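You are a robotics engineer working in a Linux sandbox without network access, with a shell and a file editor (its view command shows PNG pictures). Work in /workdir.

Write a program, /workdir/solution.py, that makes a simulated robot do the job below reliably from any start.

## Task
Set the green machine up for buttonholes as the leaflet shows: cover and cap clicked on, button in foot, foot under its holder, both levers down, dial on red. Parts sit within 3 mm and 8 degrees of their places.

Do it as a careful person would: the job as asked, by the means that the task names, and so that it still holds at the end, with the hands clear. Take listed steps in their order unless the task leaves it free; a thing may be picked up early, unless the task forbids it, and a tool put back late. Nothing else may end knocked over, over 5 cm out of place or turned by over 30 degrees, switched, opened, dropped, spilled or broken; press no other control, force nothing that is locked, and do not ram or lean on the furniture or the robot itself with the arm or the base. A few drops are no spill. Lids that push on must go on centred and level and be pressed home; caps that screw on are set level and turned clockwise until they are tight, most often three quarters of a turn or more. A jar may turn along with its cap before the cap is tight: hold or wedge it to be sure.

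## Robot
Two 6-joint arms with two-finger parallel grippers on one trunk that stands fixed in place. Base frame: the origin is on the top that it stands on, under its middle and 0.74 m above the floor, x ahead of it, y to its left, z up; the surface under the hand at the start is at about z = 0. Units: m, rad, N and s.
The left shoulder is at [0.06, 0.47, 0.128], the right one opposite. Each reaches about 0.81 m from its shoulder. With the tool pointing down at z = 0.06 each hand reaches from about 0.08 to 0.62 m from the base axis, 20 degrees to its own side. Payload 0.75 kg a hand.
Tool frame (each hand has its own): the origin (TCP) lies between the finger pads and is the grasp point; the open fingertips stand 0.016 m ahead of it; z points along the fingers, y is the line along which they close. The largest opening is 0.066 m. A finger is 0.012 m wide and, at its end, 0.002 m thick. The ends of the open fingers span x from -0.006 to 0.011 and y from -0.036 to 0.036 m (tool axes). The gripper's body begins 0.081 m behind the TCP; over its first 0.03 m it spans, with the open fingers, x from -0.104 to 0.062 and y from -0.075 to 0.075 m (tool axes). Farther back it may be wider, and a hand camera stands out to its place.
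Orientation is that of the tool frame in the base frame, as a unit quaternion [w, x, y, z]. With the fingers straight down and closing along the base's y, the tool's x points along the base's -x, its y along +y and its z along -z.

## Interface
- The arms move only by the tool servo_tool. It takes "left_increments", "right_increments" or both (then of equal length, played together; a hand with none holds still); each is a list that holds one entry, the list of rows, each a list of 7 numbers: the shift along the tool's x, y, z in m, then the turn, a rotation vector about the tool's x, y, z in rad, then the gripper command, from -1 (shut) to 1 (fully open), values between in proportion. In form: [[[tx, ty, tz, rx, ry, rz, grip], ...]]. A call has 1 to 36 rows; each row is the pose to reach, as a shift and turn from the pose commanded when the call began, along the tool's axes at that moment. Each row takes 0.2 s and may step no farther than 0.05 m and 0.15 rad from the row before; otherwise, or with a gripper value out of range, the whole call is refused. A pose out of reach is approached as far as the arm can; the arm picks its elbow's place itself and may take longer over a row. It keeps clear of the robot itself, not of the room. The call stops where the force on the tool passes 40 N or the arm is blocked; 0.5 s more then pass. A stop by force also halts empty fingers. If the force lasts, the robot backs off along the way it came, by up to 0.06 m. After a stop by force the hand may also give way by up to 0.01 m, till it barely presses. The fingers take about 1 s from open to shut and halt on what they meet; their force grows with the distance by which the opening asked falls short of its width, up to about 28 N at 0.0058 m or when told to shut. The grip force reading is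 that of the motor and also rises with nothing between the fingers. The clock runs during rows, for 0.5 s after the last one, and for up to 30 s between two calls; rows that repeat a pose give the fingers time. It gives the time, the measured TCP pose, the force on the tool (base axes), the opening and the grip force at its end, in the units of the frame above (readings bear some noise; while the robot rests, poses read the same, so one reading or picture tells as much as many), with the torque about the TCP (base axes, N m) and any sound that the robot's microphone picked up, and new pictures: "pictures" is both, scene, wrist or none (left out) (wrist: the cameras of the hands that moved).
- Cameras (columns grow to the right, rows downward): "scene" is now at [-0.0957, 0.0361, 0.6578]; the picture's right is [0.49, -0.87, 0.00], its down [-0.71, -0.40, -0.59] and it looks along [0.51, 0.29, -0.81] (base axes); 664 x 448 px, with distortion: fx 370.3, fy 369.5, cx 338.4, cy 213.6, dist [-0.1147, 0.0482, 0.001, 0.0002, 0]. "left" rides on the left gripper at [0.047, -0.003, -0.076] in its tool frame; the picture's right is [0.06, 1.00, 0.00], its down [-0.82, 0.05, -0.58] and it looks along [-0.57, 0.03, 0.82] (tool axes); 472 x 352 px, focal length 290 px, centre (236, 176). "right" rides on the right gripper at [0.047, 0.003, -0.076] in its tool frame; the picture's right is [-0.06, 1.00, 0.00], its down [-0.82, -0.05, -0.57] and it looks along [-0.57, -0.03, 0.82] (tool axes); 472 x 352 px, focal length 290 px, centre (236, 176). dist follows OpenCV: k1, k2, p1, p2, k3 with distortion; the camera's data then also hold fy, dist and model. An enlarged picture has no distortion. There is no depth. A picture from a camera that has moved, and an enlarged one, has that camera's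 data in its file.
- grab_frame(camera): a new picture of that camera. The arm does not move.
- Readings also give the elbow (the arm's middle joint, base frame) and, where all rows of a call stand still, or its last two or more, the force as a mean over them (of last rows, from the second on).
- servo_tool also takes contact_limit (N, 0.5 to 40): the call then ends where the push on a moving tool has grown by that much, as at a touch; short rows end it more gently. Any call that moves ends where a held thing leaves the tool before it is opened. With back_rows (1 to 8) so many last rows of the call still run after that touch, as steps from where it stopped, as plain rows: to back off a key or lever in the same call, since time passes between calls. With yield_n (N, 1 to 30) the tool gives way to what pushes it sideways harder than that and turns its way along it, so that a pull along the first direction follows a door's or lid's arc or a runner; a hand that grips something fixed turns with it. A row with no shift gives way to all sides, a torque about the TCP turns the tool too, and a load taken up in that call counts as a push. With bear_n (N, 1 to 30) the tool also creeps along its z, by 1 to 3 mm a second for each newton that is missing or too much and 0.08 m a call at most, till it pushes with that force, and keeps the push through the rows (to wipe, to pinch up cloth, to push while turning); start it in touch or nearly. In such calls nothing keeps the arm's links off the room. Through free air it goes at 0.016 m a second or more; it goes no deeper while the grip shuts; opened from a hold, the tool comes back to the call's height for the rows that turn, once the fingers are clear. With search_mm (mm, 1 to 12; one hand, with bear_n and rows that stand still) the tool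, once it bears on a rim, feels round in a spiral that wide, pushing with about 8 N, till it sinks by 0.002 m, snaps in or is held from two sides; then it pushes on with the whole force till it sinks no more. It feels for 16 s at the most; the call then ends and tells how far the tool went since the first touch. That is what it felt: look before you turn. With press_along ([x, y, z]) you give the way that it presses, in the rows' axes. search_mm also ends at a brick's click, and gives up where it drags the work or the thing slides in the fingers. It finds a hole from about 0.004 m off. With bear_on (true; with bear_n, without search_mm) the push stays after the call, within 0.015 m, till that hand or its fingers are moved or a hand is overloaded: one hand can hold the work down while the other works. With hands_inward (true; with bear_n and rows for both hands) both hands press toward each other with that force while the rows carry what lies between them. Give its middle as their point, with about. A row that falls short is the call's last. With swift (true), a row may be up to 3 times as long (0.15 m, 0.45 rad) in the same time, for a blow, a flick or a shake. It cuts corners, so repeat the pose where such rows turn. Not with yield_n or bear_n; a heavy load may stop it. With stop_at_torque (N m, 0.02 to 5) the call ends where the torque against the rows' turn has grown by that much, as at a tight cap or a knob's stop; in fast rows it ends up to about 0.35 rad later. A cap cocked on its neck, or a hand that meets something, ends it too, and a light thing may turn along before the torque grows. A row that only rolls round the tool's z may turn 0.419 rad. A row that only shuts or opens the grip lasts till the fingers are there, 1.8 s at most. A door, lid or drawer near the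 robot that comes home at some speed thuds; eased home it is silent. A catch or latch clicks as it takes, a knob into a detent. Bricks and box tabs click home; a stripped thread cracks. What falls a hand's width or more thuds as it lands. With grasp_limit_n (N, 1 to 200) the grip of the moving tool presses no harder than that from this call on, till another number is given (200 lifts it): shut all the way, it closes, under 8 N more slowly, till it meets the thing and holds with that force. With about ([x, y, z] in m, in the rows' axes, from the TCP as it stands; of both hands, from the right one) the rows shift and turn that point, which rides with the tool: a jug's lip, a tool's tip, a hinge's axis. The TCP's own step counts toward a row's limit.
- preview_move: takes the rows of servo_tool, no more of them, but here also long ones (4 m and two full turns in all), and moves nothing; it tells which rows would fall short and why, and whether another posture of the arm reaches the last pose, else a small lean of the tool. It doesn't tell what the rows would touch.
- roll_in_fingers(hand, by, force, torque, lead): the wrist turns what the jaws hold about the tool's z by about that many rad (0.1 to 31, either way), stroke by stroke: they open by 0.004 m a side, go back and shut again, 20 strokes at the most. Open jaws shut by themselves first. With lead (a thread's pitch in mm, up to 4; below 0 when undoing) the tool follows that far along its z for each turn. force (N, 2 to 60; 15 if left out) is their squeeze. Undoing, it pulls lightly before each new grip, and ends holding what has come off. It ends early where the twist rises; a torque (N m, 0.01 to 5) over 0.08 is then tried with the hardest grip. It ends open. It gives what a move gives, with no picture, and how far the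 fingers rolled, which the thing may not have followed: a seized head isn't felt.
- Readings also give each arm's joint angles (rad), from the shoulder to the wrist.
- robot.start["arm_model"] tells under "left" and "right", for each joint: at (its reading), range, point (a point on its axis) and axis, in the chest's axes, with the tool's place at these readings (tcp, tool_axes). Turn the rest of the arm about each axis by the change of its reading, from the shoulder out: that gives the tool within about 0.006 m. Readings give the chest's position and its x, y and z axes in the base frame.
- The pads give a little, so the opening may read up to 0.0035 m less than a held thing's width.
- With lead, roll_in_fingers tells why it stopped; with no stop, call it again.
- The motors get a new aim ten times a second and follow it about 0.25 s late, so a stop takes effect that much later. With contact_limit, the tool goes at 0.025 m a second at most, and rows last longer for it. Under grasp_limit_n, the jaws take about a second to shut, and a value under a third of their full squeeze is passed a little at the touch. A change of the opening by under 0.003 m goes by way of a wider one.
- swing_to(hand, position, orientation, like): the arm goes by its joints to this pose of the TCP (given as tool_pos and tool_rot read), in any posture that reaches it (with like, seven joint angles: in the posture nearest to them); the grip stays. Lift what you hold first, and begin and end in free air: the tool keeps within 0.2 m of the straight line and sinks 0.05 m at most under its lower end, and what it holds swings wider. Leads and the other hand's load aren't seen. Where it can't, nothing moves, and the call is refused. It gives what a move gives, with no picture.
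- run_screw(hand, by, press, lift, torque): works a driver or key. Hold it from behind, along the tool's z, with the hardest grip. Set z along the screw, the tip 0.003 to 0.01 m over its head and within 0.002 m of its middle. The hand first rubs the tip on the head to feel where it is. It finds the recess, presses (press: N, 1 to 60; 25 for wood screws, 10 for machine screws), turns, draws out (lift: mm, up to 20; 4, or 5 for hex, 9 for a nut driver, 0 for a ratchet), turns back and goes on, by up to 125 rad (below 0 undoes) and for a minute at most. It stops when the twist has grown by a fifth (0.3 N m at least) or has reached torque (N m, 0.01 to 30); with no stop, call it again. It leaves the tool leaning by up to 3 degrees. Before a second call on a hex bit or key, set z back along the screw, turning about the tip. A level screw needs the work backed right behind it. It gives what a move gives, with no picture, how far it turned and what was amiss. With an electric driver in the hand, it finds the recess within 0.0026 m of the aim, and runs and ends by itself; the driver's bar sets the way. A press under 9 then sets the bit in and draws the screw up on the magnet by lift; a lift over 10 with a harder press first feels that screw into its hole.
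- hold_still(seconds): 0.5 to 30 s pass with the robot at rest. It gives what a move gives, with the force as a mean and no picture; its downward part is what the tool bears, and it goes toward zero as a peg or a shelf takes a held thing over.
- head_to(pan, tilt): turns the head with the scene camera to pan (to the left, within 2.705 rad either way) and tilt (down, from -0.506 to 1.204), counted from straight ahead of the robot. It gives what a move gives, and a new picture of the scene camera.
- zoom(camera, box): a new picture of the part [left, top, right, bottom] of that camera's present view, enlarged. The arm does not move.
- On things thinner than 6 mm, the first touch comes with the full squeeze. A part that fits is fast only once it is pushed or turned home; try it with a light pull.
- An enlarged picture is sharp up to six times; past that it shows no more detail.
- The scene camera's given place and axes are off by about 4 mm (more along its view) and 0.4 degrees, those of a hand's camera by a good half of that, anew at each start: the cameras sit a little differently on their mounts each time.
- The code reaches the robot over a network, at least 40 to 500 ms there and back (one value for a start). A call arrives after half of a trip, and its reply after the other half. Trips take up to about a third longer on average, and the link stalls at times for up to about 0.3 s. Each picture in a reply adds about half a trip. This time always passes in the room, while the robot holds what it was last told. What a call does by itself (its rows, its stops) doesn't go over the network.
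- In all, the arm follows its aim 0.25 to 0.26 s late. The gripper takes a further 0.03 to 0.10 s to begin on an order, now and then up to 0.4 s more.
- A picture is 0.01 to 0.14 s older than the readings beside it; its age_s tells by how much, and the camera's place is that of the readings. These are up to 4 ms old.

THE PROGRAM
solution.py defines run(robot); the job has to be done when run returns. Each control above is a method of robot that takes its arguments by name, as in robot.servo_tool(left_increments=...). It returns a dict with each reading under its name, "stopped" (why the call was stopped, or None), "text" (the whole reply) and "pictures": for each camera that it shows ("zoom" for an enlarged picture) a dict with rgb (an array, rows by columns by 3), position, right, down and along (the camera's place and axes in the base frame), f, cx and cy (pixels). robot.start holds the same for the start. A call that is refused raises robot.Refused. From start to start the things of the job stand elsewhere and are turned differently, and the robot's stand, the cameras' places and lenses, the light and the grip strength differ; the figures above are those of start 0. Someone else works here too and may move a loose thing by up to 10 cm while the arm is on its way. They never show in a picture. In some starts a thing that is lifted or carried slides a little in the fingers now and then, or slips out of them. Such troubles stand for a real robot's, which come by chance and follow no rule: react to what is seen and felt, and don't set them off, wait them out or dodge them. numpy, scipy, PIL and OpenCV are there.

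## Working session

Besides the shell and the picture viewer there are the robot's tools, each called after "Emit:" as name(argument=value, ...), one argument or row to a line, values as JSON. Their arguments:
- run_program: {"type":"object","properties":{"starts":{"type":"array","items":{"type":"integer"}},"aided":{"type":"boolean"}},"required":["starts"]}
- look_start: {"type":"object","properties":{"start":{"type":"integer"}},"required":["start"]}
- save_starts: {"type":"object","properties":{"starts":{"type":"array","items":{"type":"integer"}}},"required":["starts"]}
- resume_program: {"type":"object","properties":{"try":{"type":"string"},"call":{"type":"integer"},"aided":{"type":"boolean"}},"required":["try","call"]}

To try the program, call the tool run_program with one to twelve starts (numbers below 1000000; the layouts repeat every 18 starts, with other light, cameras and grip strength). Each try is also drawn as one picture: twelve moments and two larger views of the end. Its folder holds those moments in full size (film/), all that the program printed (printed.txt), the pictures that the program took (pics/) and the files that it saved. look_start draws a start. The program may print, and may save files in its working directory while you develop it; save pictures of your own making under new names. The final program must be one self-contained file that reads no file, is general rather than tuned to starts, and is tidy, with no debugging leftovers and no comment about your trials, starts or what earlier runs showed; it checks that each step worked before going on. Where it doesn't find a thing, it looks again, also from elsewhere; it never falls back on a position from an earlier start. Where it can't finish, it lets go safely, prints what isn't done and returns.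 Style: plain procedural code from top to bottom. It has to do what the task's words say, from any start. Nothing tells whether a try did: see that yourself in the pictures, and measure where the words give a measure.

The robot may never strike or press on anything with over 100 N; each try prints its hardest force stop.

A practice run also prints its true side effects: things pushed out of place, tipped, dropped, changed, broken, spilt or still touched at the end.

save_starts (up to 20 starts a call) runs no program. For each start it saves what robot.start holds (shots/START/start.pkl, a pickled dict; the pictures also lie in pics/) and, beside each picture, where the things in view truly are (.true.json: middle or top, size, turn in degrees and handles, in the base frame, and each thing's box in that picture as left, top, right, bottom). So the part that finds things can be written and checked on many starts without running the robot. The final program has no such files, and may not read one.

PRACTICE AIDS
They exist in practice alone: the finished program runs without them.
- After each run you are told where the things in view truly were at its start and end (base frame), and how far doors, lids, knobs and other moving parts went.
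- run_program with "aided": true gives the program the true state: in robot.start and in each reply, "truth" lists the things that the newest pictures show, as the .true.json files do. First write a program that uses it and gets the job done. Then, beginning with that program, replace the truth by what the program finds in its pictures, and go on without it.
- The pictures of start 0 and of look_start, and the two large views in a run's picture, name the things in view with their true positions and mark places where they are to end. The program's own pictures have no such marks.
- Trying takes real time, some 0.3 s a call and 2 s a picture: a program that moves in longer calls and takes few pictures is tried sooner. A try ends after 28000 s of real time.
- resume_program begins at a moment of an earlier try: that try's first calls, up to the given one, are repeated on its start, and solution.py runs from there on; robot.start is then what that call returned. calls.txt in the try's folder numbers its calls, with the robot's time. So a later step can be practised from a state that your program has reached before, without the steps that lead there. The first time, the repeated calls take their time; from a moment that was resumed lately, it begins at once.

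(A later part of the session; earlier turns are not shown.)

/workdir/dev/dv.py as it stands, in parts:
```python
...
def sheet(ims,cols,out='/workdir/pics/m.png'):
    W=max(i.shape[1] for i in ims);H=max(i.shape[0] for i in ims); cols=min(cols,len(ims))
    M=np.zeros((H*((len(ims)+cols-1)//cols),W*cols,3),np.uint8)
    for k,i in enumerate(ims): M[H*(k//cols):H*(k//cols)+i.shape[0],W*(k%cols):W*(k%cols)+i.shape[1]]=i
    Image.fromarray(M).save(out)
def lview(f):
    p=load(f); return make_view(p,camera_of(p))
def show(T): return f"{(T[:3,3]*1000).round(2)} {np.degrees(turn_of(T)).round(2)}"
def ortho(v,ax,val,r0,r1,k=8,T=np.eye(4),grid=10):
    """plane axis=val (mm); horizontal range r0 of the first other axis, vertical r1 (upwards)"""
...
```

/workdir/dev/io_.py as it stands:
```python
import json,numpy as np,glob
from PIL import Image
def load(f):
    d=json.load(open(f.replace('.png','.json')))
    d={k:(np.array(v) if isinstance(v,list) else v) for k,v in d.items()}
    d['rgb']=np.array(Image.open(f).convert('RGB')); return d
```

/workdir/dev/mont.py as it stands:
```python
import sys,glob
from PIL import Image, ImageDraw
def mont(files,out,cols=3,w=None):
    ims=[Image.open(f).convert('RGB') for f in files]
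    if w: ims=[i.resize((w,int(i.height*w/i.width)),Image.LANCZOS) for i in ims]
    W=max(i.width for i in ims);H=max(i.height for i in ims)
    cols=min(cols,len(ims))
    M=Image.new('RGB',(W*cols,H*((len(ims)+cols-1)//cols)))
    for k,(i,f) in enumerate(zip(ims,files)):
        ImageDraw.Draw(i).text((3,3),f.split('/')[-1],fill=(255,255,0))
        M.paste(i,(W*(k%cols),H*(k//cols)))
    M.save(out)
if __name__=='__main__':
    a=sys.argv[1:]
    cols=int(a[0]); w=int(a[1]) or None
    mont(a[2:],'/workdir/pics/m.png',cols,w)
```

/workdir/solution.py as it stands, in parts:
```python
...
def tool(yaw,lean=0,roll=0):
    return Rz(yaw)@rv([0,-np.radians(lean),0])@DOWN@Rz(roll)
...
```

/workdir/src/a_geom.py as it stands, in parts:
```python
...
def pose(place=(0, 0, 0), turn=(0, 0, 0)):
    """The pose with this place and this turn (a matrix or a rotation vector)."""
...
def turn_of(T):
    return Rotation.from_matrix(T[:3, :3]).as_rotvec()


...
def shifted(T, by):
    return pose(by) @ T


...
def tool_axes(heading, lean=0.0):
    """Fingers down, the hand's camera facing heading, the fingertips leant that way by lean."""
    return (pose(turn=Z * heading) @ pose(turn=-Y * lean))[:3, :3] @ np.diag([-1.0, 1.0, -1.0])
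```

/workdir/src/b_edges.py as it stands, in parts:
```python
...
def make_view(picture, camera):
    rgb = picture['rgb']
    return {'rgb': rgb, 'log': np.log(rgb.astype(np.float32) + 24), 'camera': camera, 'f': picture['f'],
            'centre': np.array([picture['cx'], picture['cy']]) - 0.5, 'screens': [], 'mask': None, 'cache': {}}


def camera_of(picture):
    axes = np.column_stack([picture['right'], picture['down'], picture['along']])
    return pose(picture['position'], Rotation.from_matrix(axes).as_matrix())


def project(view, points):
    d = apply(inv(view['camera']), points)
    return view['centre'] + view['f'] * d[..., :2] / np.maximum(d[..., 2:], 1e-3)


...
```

View /workdir/pics/m.png

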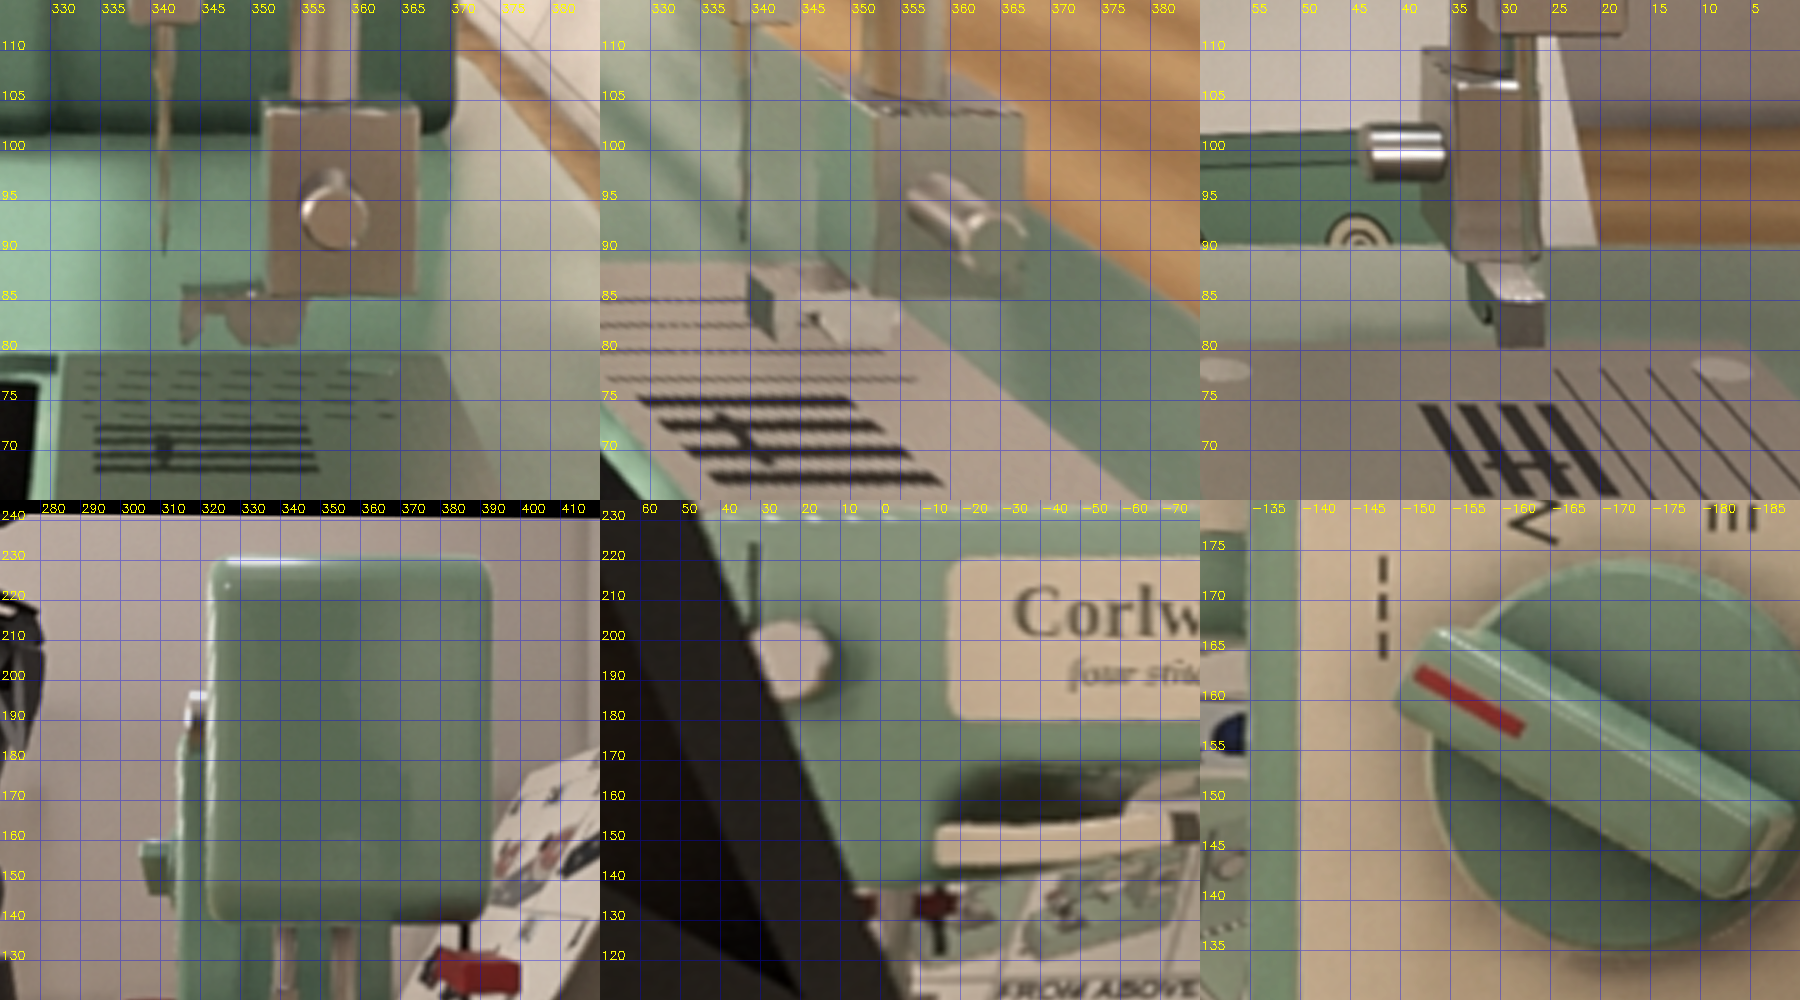

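```bash
cd /workdir
cat > src/c_kin.py <<'E'


# ---------------------------------------------------------------- the arms' geometry

UPPER_ARM, FOREARM, HAND, ELBOW_SET = 0.3059, 0.3, 0.1997, 0.1974
JOINT_LOW = np.array([-3.054, -1.815, 0.30, -3.054, -1.832, -3.054])
JOINT_HIGH = np.array([3.054, 1.221, 3.106, 3.054, 2.199, 3.054])
SHOULDER = {'left': np.array([0.06, 0.47, 0.128]), 'right': np.array([0.06, -0.47, 0.128])}
MIRROR = {'left': np.array([-1, 1, 1, -1, 1, -1]), 'right': np.ones(6)}
OTHER = {'left': 'right', 'right': 'left'}


def links(hand, q):
    """The frames of the six joints (each turns about its z or y) and, last, of the tool."""
    frames = [pose(SHOULDER[hand], Z * q[0])]
    elbow = UPPER_ARM * np.array([np.sin(ELBOW_SET), 0, np.cos(ELBOW_SET)])
    for place, turn in ((0, Y * q[1]), (elbow, Y * q[2]), (0, Z * q[3]), (Z * FOREARM, Y * q[4]), (0, Z * q[5])):
        frames.append(frames[-1] @ pose(place, turn))
    return frames + [frames[-1] @ pose(Z * HAND)]


def joint_twists(hand, q):
    """How the tool moves with each joint: columns of shift (at the base's origin) and turn."""
    frames = links(hand, q)[:6]
    axes = [frame[:3, k] for frame, k in zip(frames, (2, 1, 1, 2, 1, 2))]
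    return np.array([np.r_[np.cross(frame[:3, 3], axis), axis] for frame, axis in zip(frames, axes)]).T


def joints_for(hand, T):
    """The joint angles for a tool pose, elbow up and wrist bent forward; None if it is too far."""
    wrist = T[:3, 3] - HAND * T[:3, 2] - SHOULDER[hand]
    out, far = np.hypot(wrist[0], wrist[1]), np.linalg.norm(wrist)
    cosine = (far ** 2 - UPPER_ARM ** 2 - FOREARM ** 2) / (2 * UPPER_ARM * FOREARM)
    if abs(cosine) > 1:
        return None
    bend = np.arccos(cosine)
    upper = np.arctan2(out, wrist[2]) - np.arctan2(FOREARM * np.sin(bend), UPPER_ARM + FOREARM * cosine)
    q = [np.arctan2(wrist[1], wrist[0]), upper - ELBOW_SET, bend + ELBOW_SET]
    R = (pose(turn=Z * q[0]) @ pose(turn=Y * (q[1] + q[2])))[:3, :3].T @ T[:3, :3]
    return np.array(q + [np.arctan2(R[1, 2], R[0, 2]), np.arccos(np.clip(R[2, 2], -1, 1)), np.arctan2(R[2, 1], -R[2, 0])])
E
cat > dev/base2.py <<'E'
import pickle,time
np.set_printoptions(suppress=True,precision=3,linewidth=160)
S={'cmd':{}, 'grip':{'left':1.0,'right':1.0},'log':[]}
def rd(h,r=None):
    r=r or S['r']; q=r[h+'_tool_rot']
    return pose(r[h+'_tool_pos'],Rotation.from_quat([*q[1:],q[0]]).as_matrix())
def begin(robot):
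    S['robot']=robot; S['r']=robot.start
    for h in ('left','right'): S['cmd'][h]=rd(h)
def play(h,Ts,tag='',**kw):
    C=S['cmd'][h]; rows=[]
    for T in Ts:
        D=inv(C)@T; rows.append([*map(float,D[:3,3]),*map(float,turn_of(D)),S['grip'][h]])
    r=S['r']=S['robot'].servo_tool(**{h+'_increments':[rows]},**kw)
    S['cmd'][h]=rd(h) if r['stopped'] else Ts[-1]
    if r['stopped']: print(r['stopped'])
    S['log'].append(dict(h=h,tag=tag,cmd=Ts[-1],read=rd(h),q=r[h+'_joint angles'],f=r[h+'_ft_force'],tq=r[h+'_torque'],gap=r[h+'_finger_gap'],t=r['t']))
    return r
def path(A,B,step=0.03,turn=0.12):
    w=turn_of(B@inv(A)); d=B[:3,3]-A[:3,3]
    n=int(max(1,np.ceil(np.linalg.norm(d)/step),np.ceil(np.linalg.norm(w)/turn)))
    return [pose(A[:3,3]+d*k/n,pose(turn=w*k/n)[:3,:3]@A[:3,:3]) for k in range(1,n+1)]
def move(h,T,tag='',**kw):
    return play(h,path(S['cmd'][h],T)+[T],tag,**kw)
def P(p,heading,lean): return pose(p,tool_axes(heading*DEG,lean*DEG))
def zoomat(cam,u,v,k):
    W,H=(664,448) if cam=='scene' else (472,352)
    w,h=W/k,H/k
    l=min(max(u-w/2,0),W-w); t=min(max(v-h/2,0),H-h)
    return S['robot'].zoom(camera=cam,box=[int(l),int(t),int(l+w),int(t+h)])['pictures']['zoom']
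def snap(h,k=None,u=236,v=176):
    p=zoomat(h,u,v,k) if k else S['robot'].grab_frame(camera=h)['pictures'][h]
    S['log'][-1].setdefault('pics',[]).append(p); return p
def done(): pickle.dump(S['log'],open('log.pkl','wb'))
E
cat > dev/t.py <<'E'
def run(robot):
    begin(robot); h='left'
    t0=time.time()
    r=robot.head_to(pan=0.1,tilt=0.9); sv=make_view(r['pictures']['scene'],camera_of(r['pictures']['scene']))
    move('right',P([0.12,-0.12,0.2],90,55))
    for hd,ln in ((0,0),(-90,0)):
        move(h,P([0.15,0.15,0.12],hd,ln)); snap('right',1.2,236,200)
    S['grip'][h]=-1; move(h,P([0.15,0.15,0.12],0,0)); move(h,P([0.15,0.15,0.12],0,0)); snap('right',3.5,236,120); snap(h)
    S['grip'][h]=1
    move('right',P([0.2,-0.35,0.25],30,20))
    move(h,P([0.2,0.1,0.2],-90,0))
    T0=P([0.29,0.03,0.11],-180,-35)
    move(h,shifted(T0,[-0.05,0,0.04])); snap(h)
    move(h,T0,'T0'); snap(h)
    zoomat('scene',*project(sv,[0.27,0.03,0.12]),3)
    for ax in (X,Y,Z):
        for k,d in enumerate((1,2,3,4,6,8,7,6,5,4,2,0,-2,-4,-6,0)):
            play(h,[shifted(T0,ax*d*MM)]*2,f'step {ax} {d}')
            if k in (5,14): snap(h)
    for rep in range(4):
        T=shifted(T0,np.random.RandomState(rep).uniform(-5,5,3)*MM)
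        move(h,T,'before')
        q=joints_for(h,T)
        amp=np.array([1,1,1,1.5,1.5,1.5])*0.025
        play(h,[links(h,q+amp*(-1)**k*(1-k/20))[-1] for k in range(20)]+[T],'dither'); snap(h)
    robot.hold_still(seconds=5); play(h,[T],'wait')
    done()
E
cat src/[a-c]_*.py dev/base2.py dev/t.py > solution.py; cd dev; python3 -c "
from dv import *
p=pickle.load(open('../shots/0/start.pkl','rb'))
for h in ('left','right'):
    q=np.delete(p[h+'_joint angles'],2)*MIRROR[h]; T=links(h,q)[-1]; print(show(T),p[h+'_tool_pos'],joints_for(h,T),q)
print(joints_for('left',pose([0.29,0.03,0.11],tool_axes(np.pi,-35*DEG))))
"
```

```text
[251.93 334.71 378.49] [   0.   -179.51   -0.54] [0.2514, 0.335, 0.3783] [-0.614 -0.281  1.346 -0.     2.087 -0.614] [-0.614 -0.281  1.346 -0.     2.087 -0.614]
[ 301.05 -470.38  325.43] [   0.21 -179.29    0.17] [0.3004, -0.4705, 0.3255] [ 0.    -0.333  1.585 -0.002  1.902 -0.003] [ 0.    -0.333  1.585 -0.002  1.902 -0.003]
[-1.314  0.408  1.523  0.66   1.132  1.562]
```

Emit:
run_program(
  starts=[0,13],
)

```text
start 0: the program crashed; ended at 81 s after 73 calls; force stops 0; side effects: none; picture: runs/006_start0/film.png
truly, at the start (base frame, m): black bobbin basket middle [0.07, 0.141, 0.007], turned -141.0 degrees; plastic bobbin middle [0.296, 0.265, 0.006], turned 155.0 degrees; yellow buttonhole cam middle [0.256, 0.112, 0.008], turned -82.0 degrees; long spool spindle middle [0.238, 0.234, 0.045], turned 180.0 degrees; red felt washer middle [0.363, 0.36, 0.016], turned -81.0 degrees; silk reel middle [0.35, 0.494, 0.027], turned 57.0 degrees; grey sliding foot middle [0.218, 0.332, 0.005], turned 21.0 degrees; coat button middle [0.373, 0.299, 0.017], turned -81.0 degrees; smoked well cover middle [0.366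, 0.203, 0.006], turned 17.0 degrees; reel cap middle [0.171, 0.206, 0.008], turned 29.0 degrees; green pattern dial middle [0.285, -0.162, 0.156], turned to -60.0 degrees (shut -60.0, open 60.0); small parts rest middle [0.363, 0.36, 0.01], turned -81.0 degrees; red trip lever middle [0.383, 0.057, 0.132], slid to 0.0 (shut 0.0, open 0.036); spare machine foot holder middle [0.353, 0.032, 0.114], slid to 0.0 (shut 0.0, open 0.009); buttonhole leaflet middle [0.577, 0.299, 0.133], turned -91.0 degrees; cream lifter lever middle [0.326, -0.038, 0.153], turned to 0.0 degrees (shut 0.0, open 55.0)
truly, at the end (base frame, m): black bobbin basket middle [0.07, 0.141, 0.007], turned -141.0 degrees; yellow buttonhole cam middle [0.256, 0.112, 0.008], turned -82.0 degrees; long spool spindle middle [0.238, 0.234, 0.045], turned 180.0 degrees; grey sliding foot middle [0.218, 0.332, 0.005], turned 21.0 degrees; smoked well cover middle [0.366, 0.203, 0.006], turned 17.0 degrees; reel cap middle [0.171, 0.206, 0.008], turned 29.0 degrees; spare machine foot holder middle [0.353, 0.032, 0.114], slid to 0.0 (shut 0.0, open 0.009); cream lifter lever middle [0.326, -0.038, 0.153], turned to 0.0 degrees (shut 0.0, open 55.0); red trip lever middle [0.383, 0.057, 0.132], slid to 0.0 (shut 0.0, open 0.036); green pattern dial middle [0.285, -0.162, 0.156], turned to -60.0 degrees (shut -60.0, open 60.0); small parts rest middle [0.363, 0.36, 0.01], turned -81.0 degrees; buttonhole leaflet middle [0.577, 0.299, 0.133], turned -91.0 degrees
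truly, parts that move: green pattern dial turns from -60 (shut) to 60 (open) degrees: -60 at the start, -60 to -60 on the way, -60 at the end; red trip lever slides from 0 (shut) to 36 (open) mm: 0 at the start, 0 to 0 on the way, 0 at the end; spare machine foot holder slides from 0 (shut) to 9 (open) mm: 0 at the start, 0 to 0 on the way, 0 at the end; cream lifter lever turns from 0 (shut) to 55 (open) degrees: 0 at the start, 0 to 0 on the way, 0 at the end
Traceback (most recent call last):
  File "solution.py", line 428, in run
    play(h,[links(h,q+amp*(-1)**k*(1-k/20))[-1] for k in range(20)]+[T],'dither'); snap(h)
    ~~~~^^^^^^^^^^^^^^^^^^^^^^^^^^^^^^^^^^^^^^^^^^^^^^^^^^^^^^^^^^^^^^^^^^^^^^^^^
  File "solution.py", line 383, in play
    r=S['r']=S['robot'].servo_tool(**{h+'_increments':[rows]},**kw)
             ~~~~~~~~~~~~~~~~~~~~~^^^^^^^^^^^^^^^^^^^^^^^^^^^^^^^^^
Refused: row 2 steps farther than a row can; nothing moved

start 13: the program crashed; ended at 78 s after 73 calls; force stops 0; side effects: none; picture: runs/006_start13/film.png
truly, at the start (base frame, m): black bobbin basket middle [0.173, 0.315, 0.007], turned 40.0 degrees; plastic bobbin middle [0.284, 0.388, 0.006], turned 81.0 degrees; yellow buttonhole cam middle [0.044, 0.322, 0.008], turned 32.0 degrees; long spool spindle middle [0.335, 0.472, 0.045], turned -157.0 degrees; red felt washer middle [0.373, 0.333, 0.016], turned -80.0 degrees; silk reel middle [0.237, 0.321, 0.027], turned 94.0 degrees; grey sliding foot middle [0.203, 0.114, 0.005], turned 91.0 degrees; coat button middle [0.384, 0.272, 0.017], turned -80.0 degrees; smoked well cover middle [0.363, 0.161, 0.006], turned 11.0 degrees; reel cap middle [0.185, 0.211, 0.008], turned -101.0 degrees; green pattern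 dial middle [0.285, -0.162, 0.156], turned to -60.0 degrees (shut -60.0, open 60.0); red trip lever middle [0.383, 0.057, 0.132], slid to 0.0 (shut 0.0, open 0.036); spare machine foot holder middle [0.353, 0.032, 0.114], slid to 0.0 (shut 0.0, open 0.009); small parts rest middle [0.373, 0.333, 0.01], turned -80.0 degrees; buttonhole leaflet middle [0.554, 0.278, 0.133], turned -90.0 degrees; cream lifter lever middle [0.326, -0.038, 0.153], turned to 0.0 degrees (shut 0.0, open 55.0)
truly, at the end (base frame, m): black bobbin basket middle [0.173, 0.315, 0.007], turned 40.0 degrees; plastic bobbin middle [0.284, 0.388, 0.006], turned 81.0 degrees; yellow buttonhole cam middle [0.044, 0.322, 0.008], turned 32.0 degrees; silk reel middle [0.237, 0.321, 0.027], turned 94.0 degrees; grey sliding foot middle [0.203, 0.114, 0.005], turned 91.0 degrees; smoked well cover middle [0.363, 0.161, 0.006], turned 11.0 degrees; reel cap middle [0.185, 0.211, 0.008], turned -101.0 degrees; spare machine foot holder middle [0.353, 0.032, 0.114], slid to 0.0 (shut 0.0, open 0.009); cream lifter lever middle [0.326, -0.038, 0.153], turned to 0.0 degrees (shut 0.0, open 55.0); red trip lever middle [0.383, 0.057, 0.132], slid to 0.0 (shut 0.0, open 0.036); green pattern dial middle [0.285, -0.162, 0.156], turned to -60.0 degrees (shut -60.0, open 60.0); buttonhole leaflet middle [0.554, 0.278, 0.133], turned -90.0 degrees
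truly, parts that move: green pattern dial turns from -60 (shut) to 60 (open) degrees: -60 at the start, -60 to -60 on the way, -60 at the end; red trip lever slides from 0 (shut) to 36 (open) mm: 0 at the start, 0 to 0 on the way, 0 at the end; spare machine foot holder slides from 0 (shut) to 9 (open) mm: 0 at the start, 0 to 0 on the way, 0 at the end; cream lifter lever turns from 0 (shut) to 55 (open) degrees: 0 at the start, 0 to 0 on the way, 0 at the end
Traceback (most recent call last):
  File "solution.py", line 428, in run
    play(h,[links(h,q+amp*(-1)**k*(1-k/20))[-1] for k in range(20)]+[T],'dither'); snap(h)
    ~~~~^^^^^^^^^^^^^^^^^^^^^^^^^^^^^^^^^^^^^^^^^^^^^^^^^^^^^^^^^^^^^^^^^^^^^^^^^
  File "solution.py", line 383, in play
    r=S['r']=S['robot'].servo_tool(**{h+'_increments':[rows]},**kw)
             ~~~~~~~~~~~~~~~~~~~~~^^^^^^^^^^^^^^^^^^^^^^^^^^^^^^^^^
Refused: row 2 steps farther than a row can; nothing moved
```

```bash
cd /workdir; tail -1 runs/006_start0/calls.txt; cd runs/006_start0/pics; ls *.png | tr '\n' ' '; python3 /workdir/dev/mont.py 3 660 $(ls *.png | grep -v 000_ | sed -n '2,8p' )
```

```text
72 81.0 s servo_tool
000_left.png 000_right.png 000_scene.png 001_scene.png 005_zoom.png 007_zoom.png 011_zoom.png 012_left.png 017_left.png 020_left.png 021_zoom.png 029_left.png 041_left.png 050_left.png 062_left.png 071_left.png 083_left.png 
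```

View /workdir/pics/m.png

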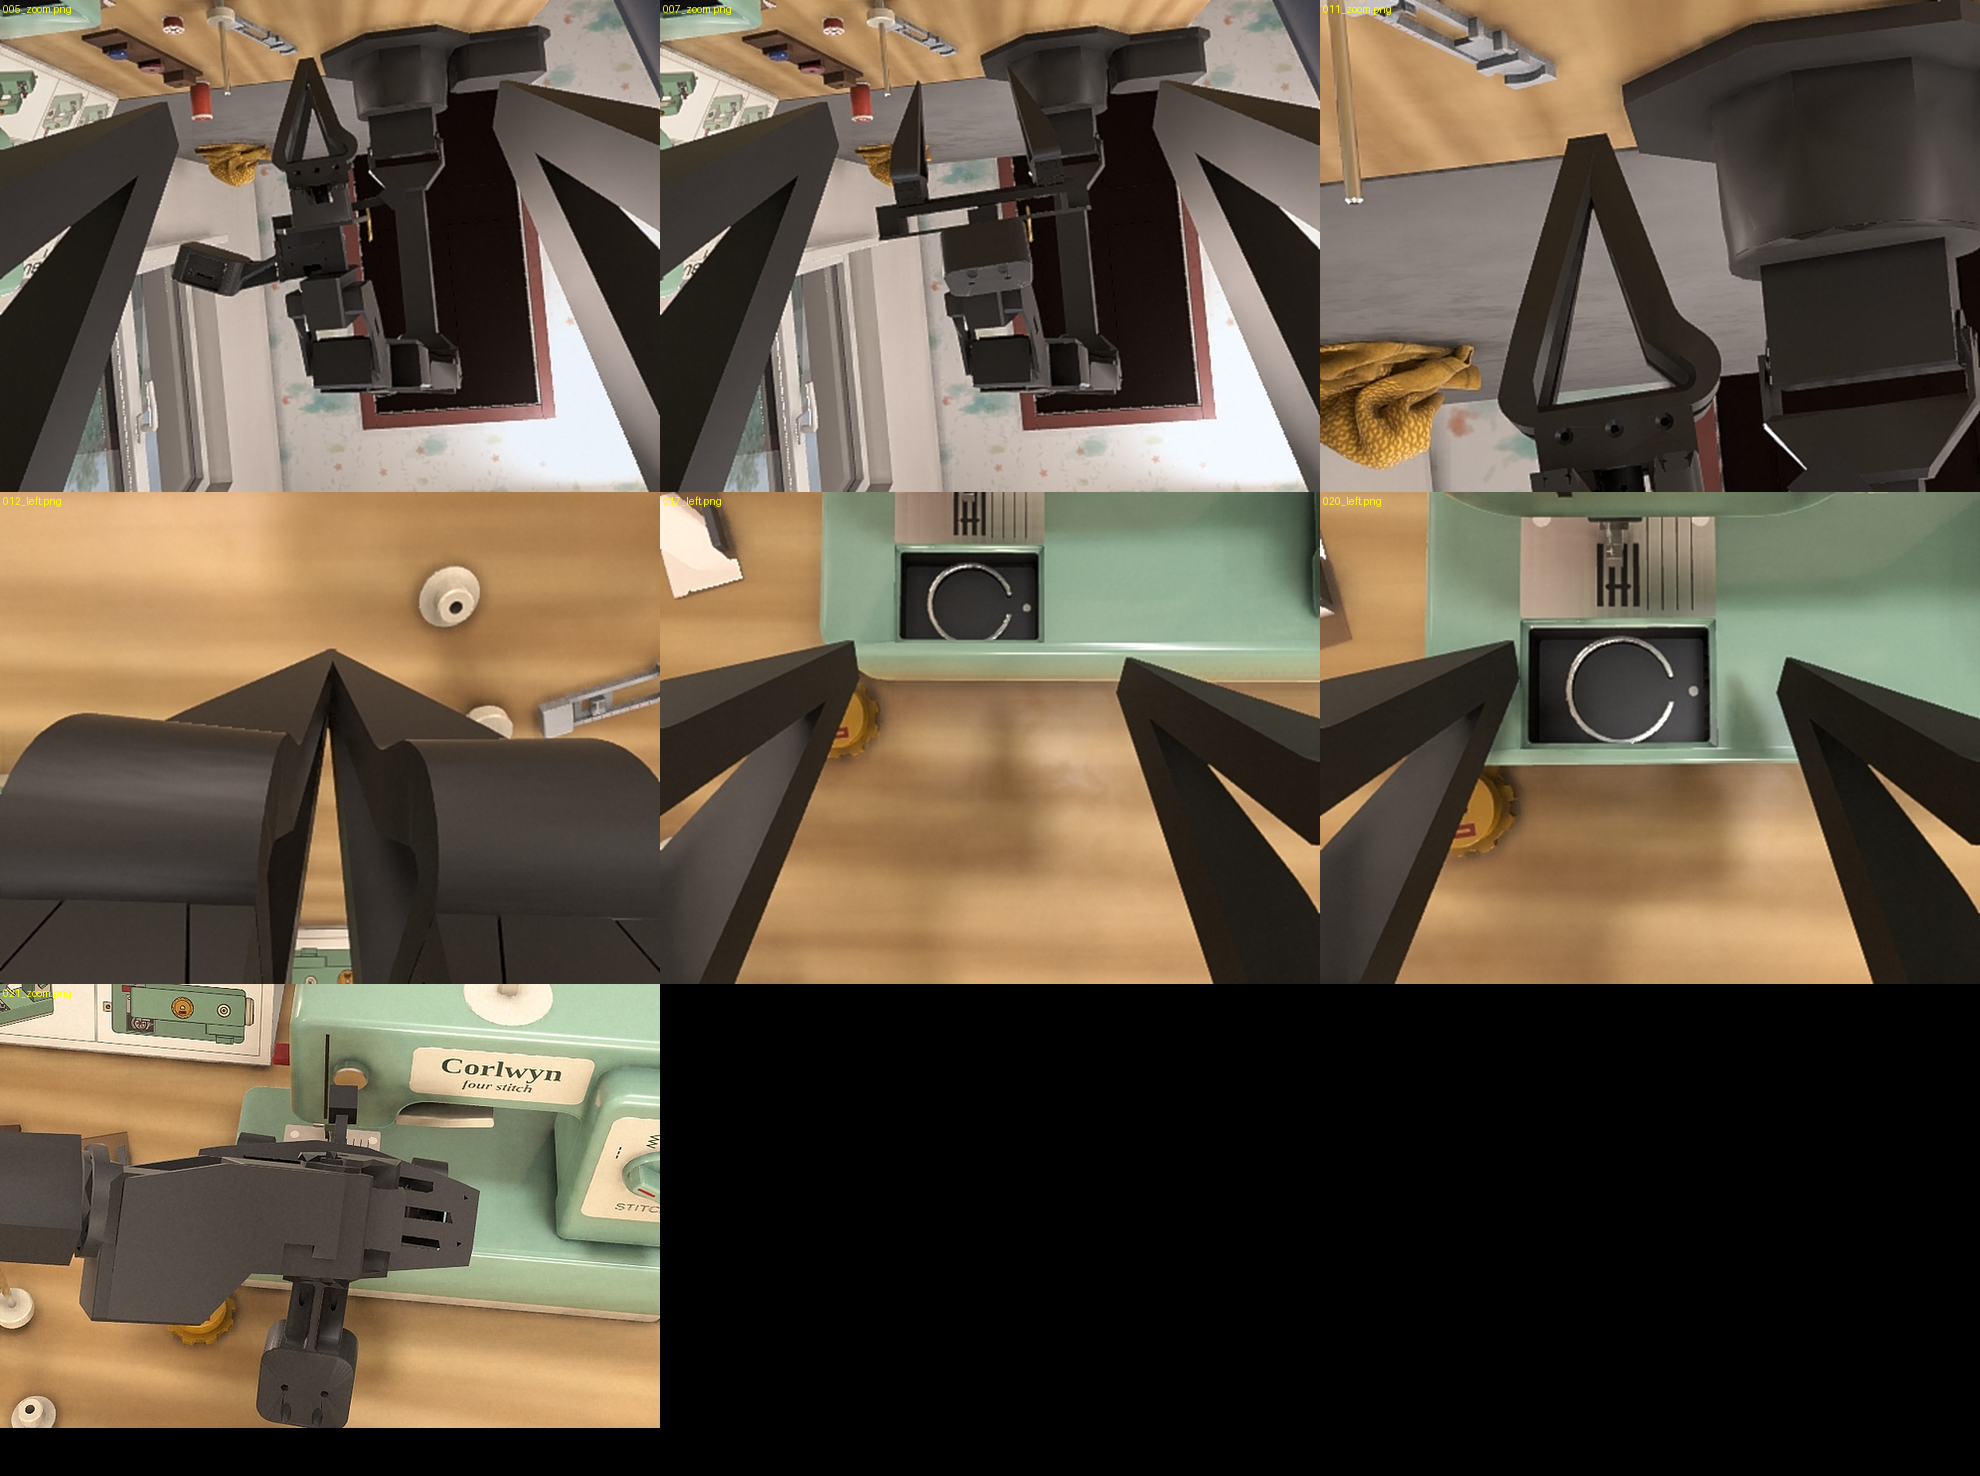

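```bash
cd /workdir
cat > dev/t.py <<'E'
def run(robot):
  try:
    begin(robot); h='left'
    move(h,P([0.2,0.1,0.2],-90,0))
    T0=P([0.29,0.03,0.11],-180,-35)
    move(h,shifted(T0,[-0.05,0,0.04]))
    move(h,T0,'T0'); snap(h)
    for ax in (X,Y,Z):
        for k,d in enumerate((1,2,4,6,8,10,9,8,6,4,2,0,-4,-8,0)):
            play(h,[shifted(T0,ax*d*MM)]*2,f'step {ax} {d}')
            if k in (5,13): snap(h)
    for rep in range(8):
        T=shifted(T0,np.random.RandomState(rep).uniform(-5,5,3)*MM)
        move(h,T,'before')
        q=joints_for(h,T)
        amp=np.array([1,1,1,1.5,1.5,1.5])*(0.012 if rep<4 else 0.008)
        n=20 if rep%2 else 8
        play(h,[links(h,q+amp*(-1)**(k//(1+rep%2))*(1-k/n))[-1] for k in range(n)]+[T],'dither'); snap(h)
    robot.hold_still(seconds=5); play(h,[T],'wait')
    for g in (0.5,0,-0.5,-0.85):
        S['grip'][h]=g; play(h,[T]*4,'grip'); snap(h)
    S['grip'][h]=1
  finally: done()
E
cat src/[a-c]_*.py dev/base2.py dev/t.py > solution.py; cd dev; cat > o2.py <<'E'
from dv import *
D='/workdir/runs/006_start0/pics/'
T=pose([0.15,0.15,0.12],tool_axes(0,0)); T2=pose([0.15,0.15,0.12],tool_axes(-np.pi/2,0))
sheet([ortho(lview(D+'005_zoom.png'),1,0,(-120,80),(30,-230),3.5,T),ortho(lview(D+'007_zoom.png'),0,0,(-100,100),(30,-230),3.5,T2),ortho(lview(D+'011_zoom.png'),1,0,(-35,35),(30,-70),9,T,5)],3)
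E
python3 o2.py
```

```text
(no output)
```

View /workdir/pics/m.png

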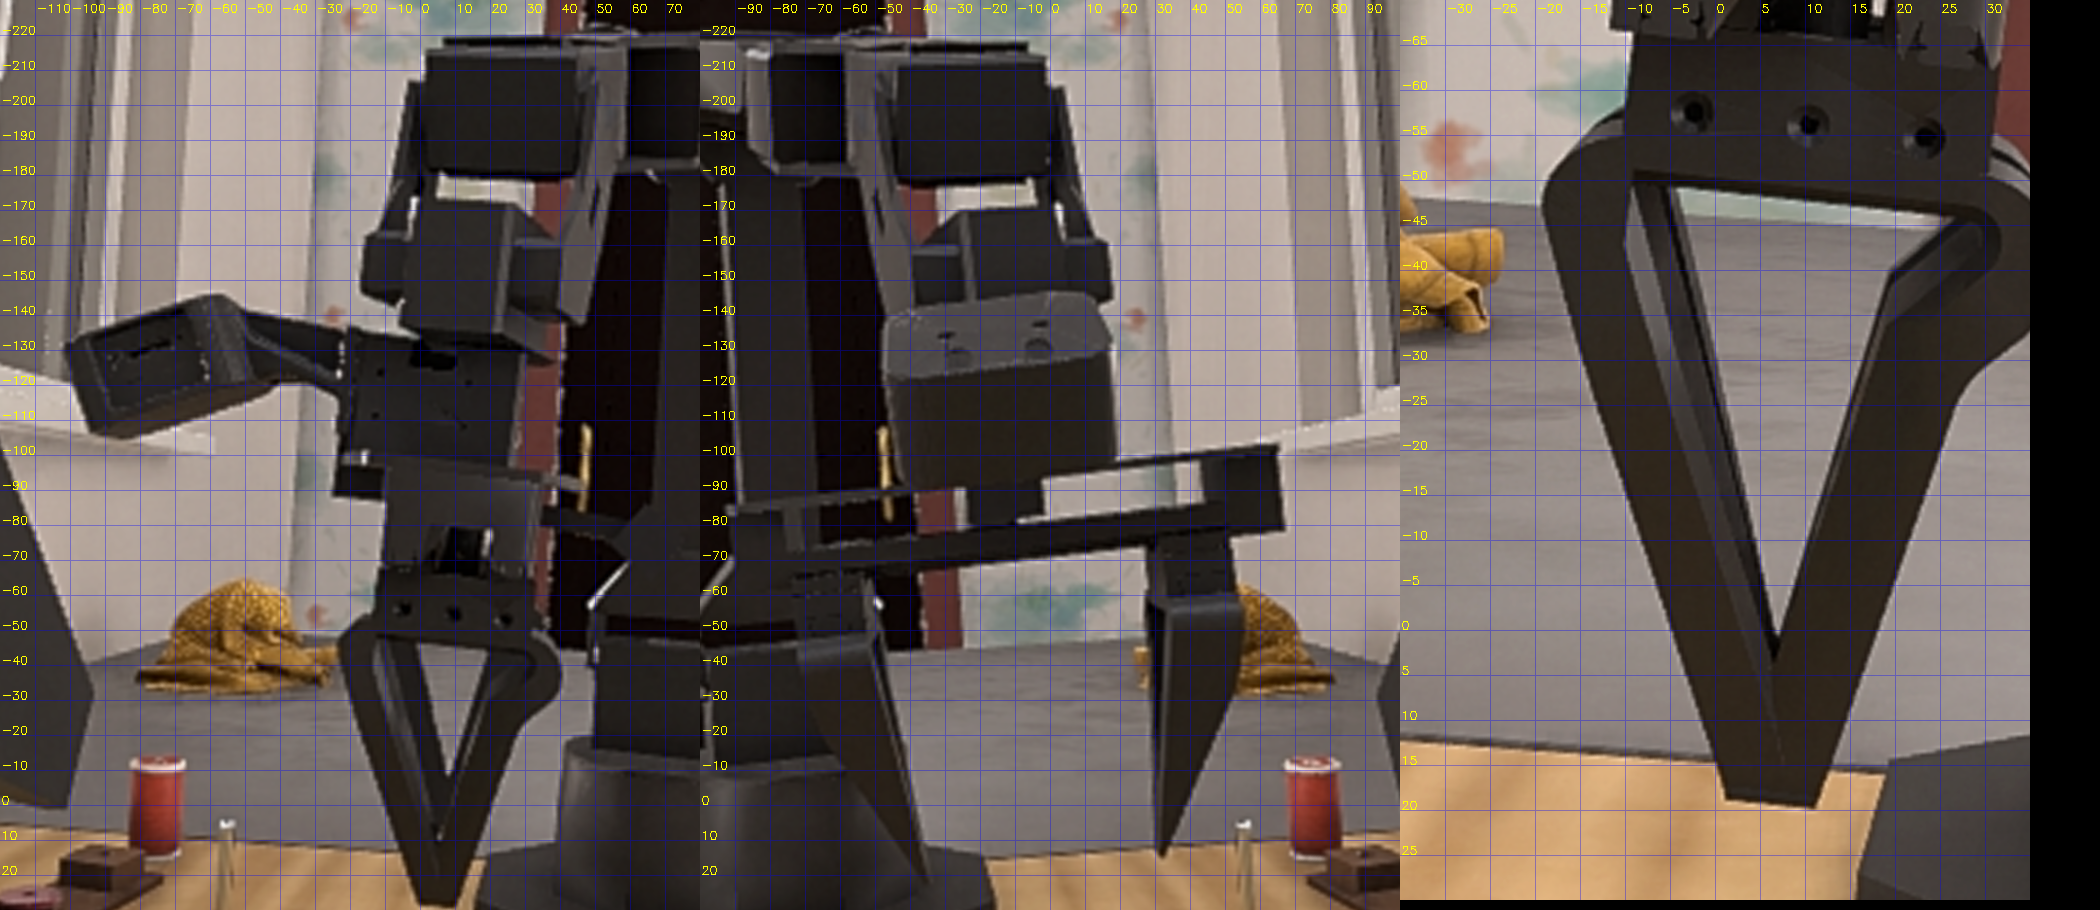

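Emit:
run_program(
  starts=[0,13],
  aided=true,
)

```text
start 0: the program ran to its end; ended at 108 s after 89 calls; force stops 0; side effects: none; picture: runs/007_start0/film.png
truly, at the start (base frame, m): black bobbin basket middle [0.07, 0.141, 0.007], turned -141.0 degrees; plastic bobbin middle [0.296, 0.265, 0.006], turned 155.0 degrees; yellow buttonhole cam middle [0.256, 0.112, 0.008], turned -82.0 degrees; long spool spindle middle [0.238, 0.234, 0.045], turned 180.0 degrees; red felt washer middle [0.363, 0.36, 0.016], turned -81.0 degrees; silk reel middle [0.35, 0.494, 0.027], turned 57.0 degrees; grey sliding foot middle [0.218, 0.332, 0.005], turned 21.0 degrees; coat button middle [0.373, 0.299, 0.017], turned -81.0 degrees; smoked well cover middle [0.366, 0.203, 0.006], turned 17.0 degrees; reel cap middle [0.171, 0.206, 0.008], turned 29.0 degrees; green pattern dial middle [0.285, -0.162, 0.156], turned to -60.0 degrees (shut -60.0, open 60.0); small parts rest middle [0.363, 0.36, 0.01], turned -81.0 degrees; red trip lever middle [0.383, 0.057, 0.132], slid to 0.0 (shut 0.0, open 0.036); spare machine foot holder middle [0.353, 0.032, 0.114], slid to 0.0 (shut 0.0, open 0.009); buttonhole leaflet middle [0.577, 0.299, 0.133], turned -91.0 degrees; cream lifter lever middle [0.326, -0.038, 0.153], turned to 0.0 degrees (shut 0.0, open 55.0)
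truly, at the end (base frame, m): black bobbin basket middle [0.07, 0.141, 0.007], turned -141.0 degrees; yellow buttonhole cam middle [0.256, 0.112, 0.008], turned -82.0 degrees; long spool spindle middle [0.238, 0.234, 0.045], turned 180.0 degrees; grey sliding foot middle [0.218, 0.332, 0.005], turned 21.0 degrees; smoked well cover middle [0.366, 0.203, 0.006], turned 17.0 degrees; reel cap middle [0.171, 0.206, 0.008], turned 29.0 degrees; spare machine foot holder middle [0.353, 0.032, 0.114], slid to 0.0 (shut 0.0, open 0.009); cream lifter lever middle [0.326, -0.038, 0.153], turned to 0.0 degrees (shut 0.0, open 55.0); red trip lever middle [0.383, 0.057, 0.132], slid to 0.0 (shut 0.0, open 0.036); green pattern dial middle [0.285, -0.162, 0.156], turned to -60.0 degrees (shut -60.0, open 60.0); buttonhole leaflet middle [0.577, 0.299, 0.133], turned -91.0 degrees
truly, parts that move: green pattern dial turns from -60 (shut) to 60 (open) degrees: -60 at the start, -60 to -60 on the way, -60 at the end; red trip lever slides from 0 (shut) to 36 (open) mm: 0 at the start, 0 to 0 on the way, 0 at the end; spare machine foot holder slides from 0 (shut) to 9 (open) mm: 0 at the start, 0 to 0 on the way, 0 at the end; cream lifter lever turns from 0 (shut) to 55 (open) degrees: 0 at the start, 0 to 0 on the way, 0 at the end

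start 13: the program ran to its end; ended at 105 s after 89 calls; force stops 0; side effects: none; picture: runs/007_start13/film.png
truly, at the start (base frame, m): black bobbin basket middle [0.173, 0.315, 0.007], turned 40.0 degrees; plastic bobbin middle [0.284, 0.388, 0.006], turned 81.0 degrees; yellow buttonhole cam middle [0.044, 0.322, 0.008], turned 32.0 degrees; long spool spindle middle [0.335, 0.472, 0.045], turned -157.0 degrees; red felt washer middle [0.373, 0.333, 0.016], turned -80.0 degrees; silk reel middle [0.237, 0.321, 0.027], turned 94.0 degrees; grey sliding foot middle [0.203, 0.114, 0.005], turned 91.0 degrees; coat button middle [0.384, 0.272, 0.017], turned -80.0 degrees; smoked well cover middle [0.363, 0.161, 0.006], turned 11.0 degrees; reel cap middle [0.185, 0.211, 0.008], turned -101.0 degrees; green pattern dial middle [0.285, -0.162, 0.156], turned to -60.0 degrees (shut -60.0, open 60.0); red trip lever middle [0.383, 0.057, 0.132], slid to 0.0 (shut 0.0, open 0.036); spare machine foot holder middle [0.353, 0.032, 0.114], slid to 0.0 (shut 0.0, open 0.009); small parts rest middle [0.373, 0.333, 0.01], turned -80.0 degrees; buttonhole leaflet middle [0.554, 0.278, 0.133], turned -90.0 degrees; cream lifter lever middle [0.326, -0.038, 0.153], turned to 0.0 degrees (shut 0.0, open 55.0)
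truly, at the end (base frame, m): black bobbin basket middle [0.173, 0.315, 0.007], turned 40.0 degrees; plastic bobbin middle [0.284, 0.388, 0.006], turned 81.0 degrees; yellow buttonhole cam middle [0.044, 0.322, 0.008], turned 32.0 degrees; silk reel middle [0.237, 0.321, 0.027], turned 94.0 degrees; grey sliding foot middle [0.203, 0.114, 0.005], turned 91.0 degrees; smoked well cover middle [0.363, 0.161, 0.006], turned 11.0 degrees; reel cap middle [0.185, 0.211, 0.008], turned -101.0 degrees; cream lifter lever middle [0.326, -0.038, 0.153], turned to 0.0 degrees (shut 0.0, open 55.0); red trip lever middle [0.383, 0.057, 0.132], slid to 0.0 (shut 0.0, open 0.036); green pattern dial middle [0.285, -0.162, 0.156], turned to -60.0 degrees (shut -60.0, open 60.0); buttonhole leaflet middle [0.554, 0.278, 0.133], turned -90.0 degrees
truly, parts that move: green pattern dial turns from -60 (shut) to 60 (open) degrees: -60 at the start, -60 to -60 on the way, -60 at the end; red trip lever slides from 0 (shut) to 36 (open) mm: 0 at the start, 0 to 0 on the way, 0 at the end; spare machine foot holder slides from 0 (shut) to 9 (open) mm: 0 at the start, 0 to 0 on the way, 0 at the end; cream lifter lever turns from 0 (shut) to 55 (open) degrees: 0 at the start, 0 to 0 on the way, 0 at the end
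```

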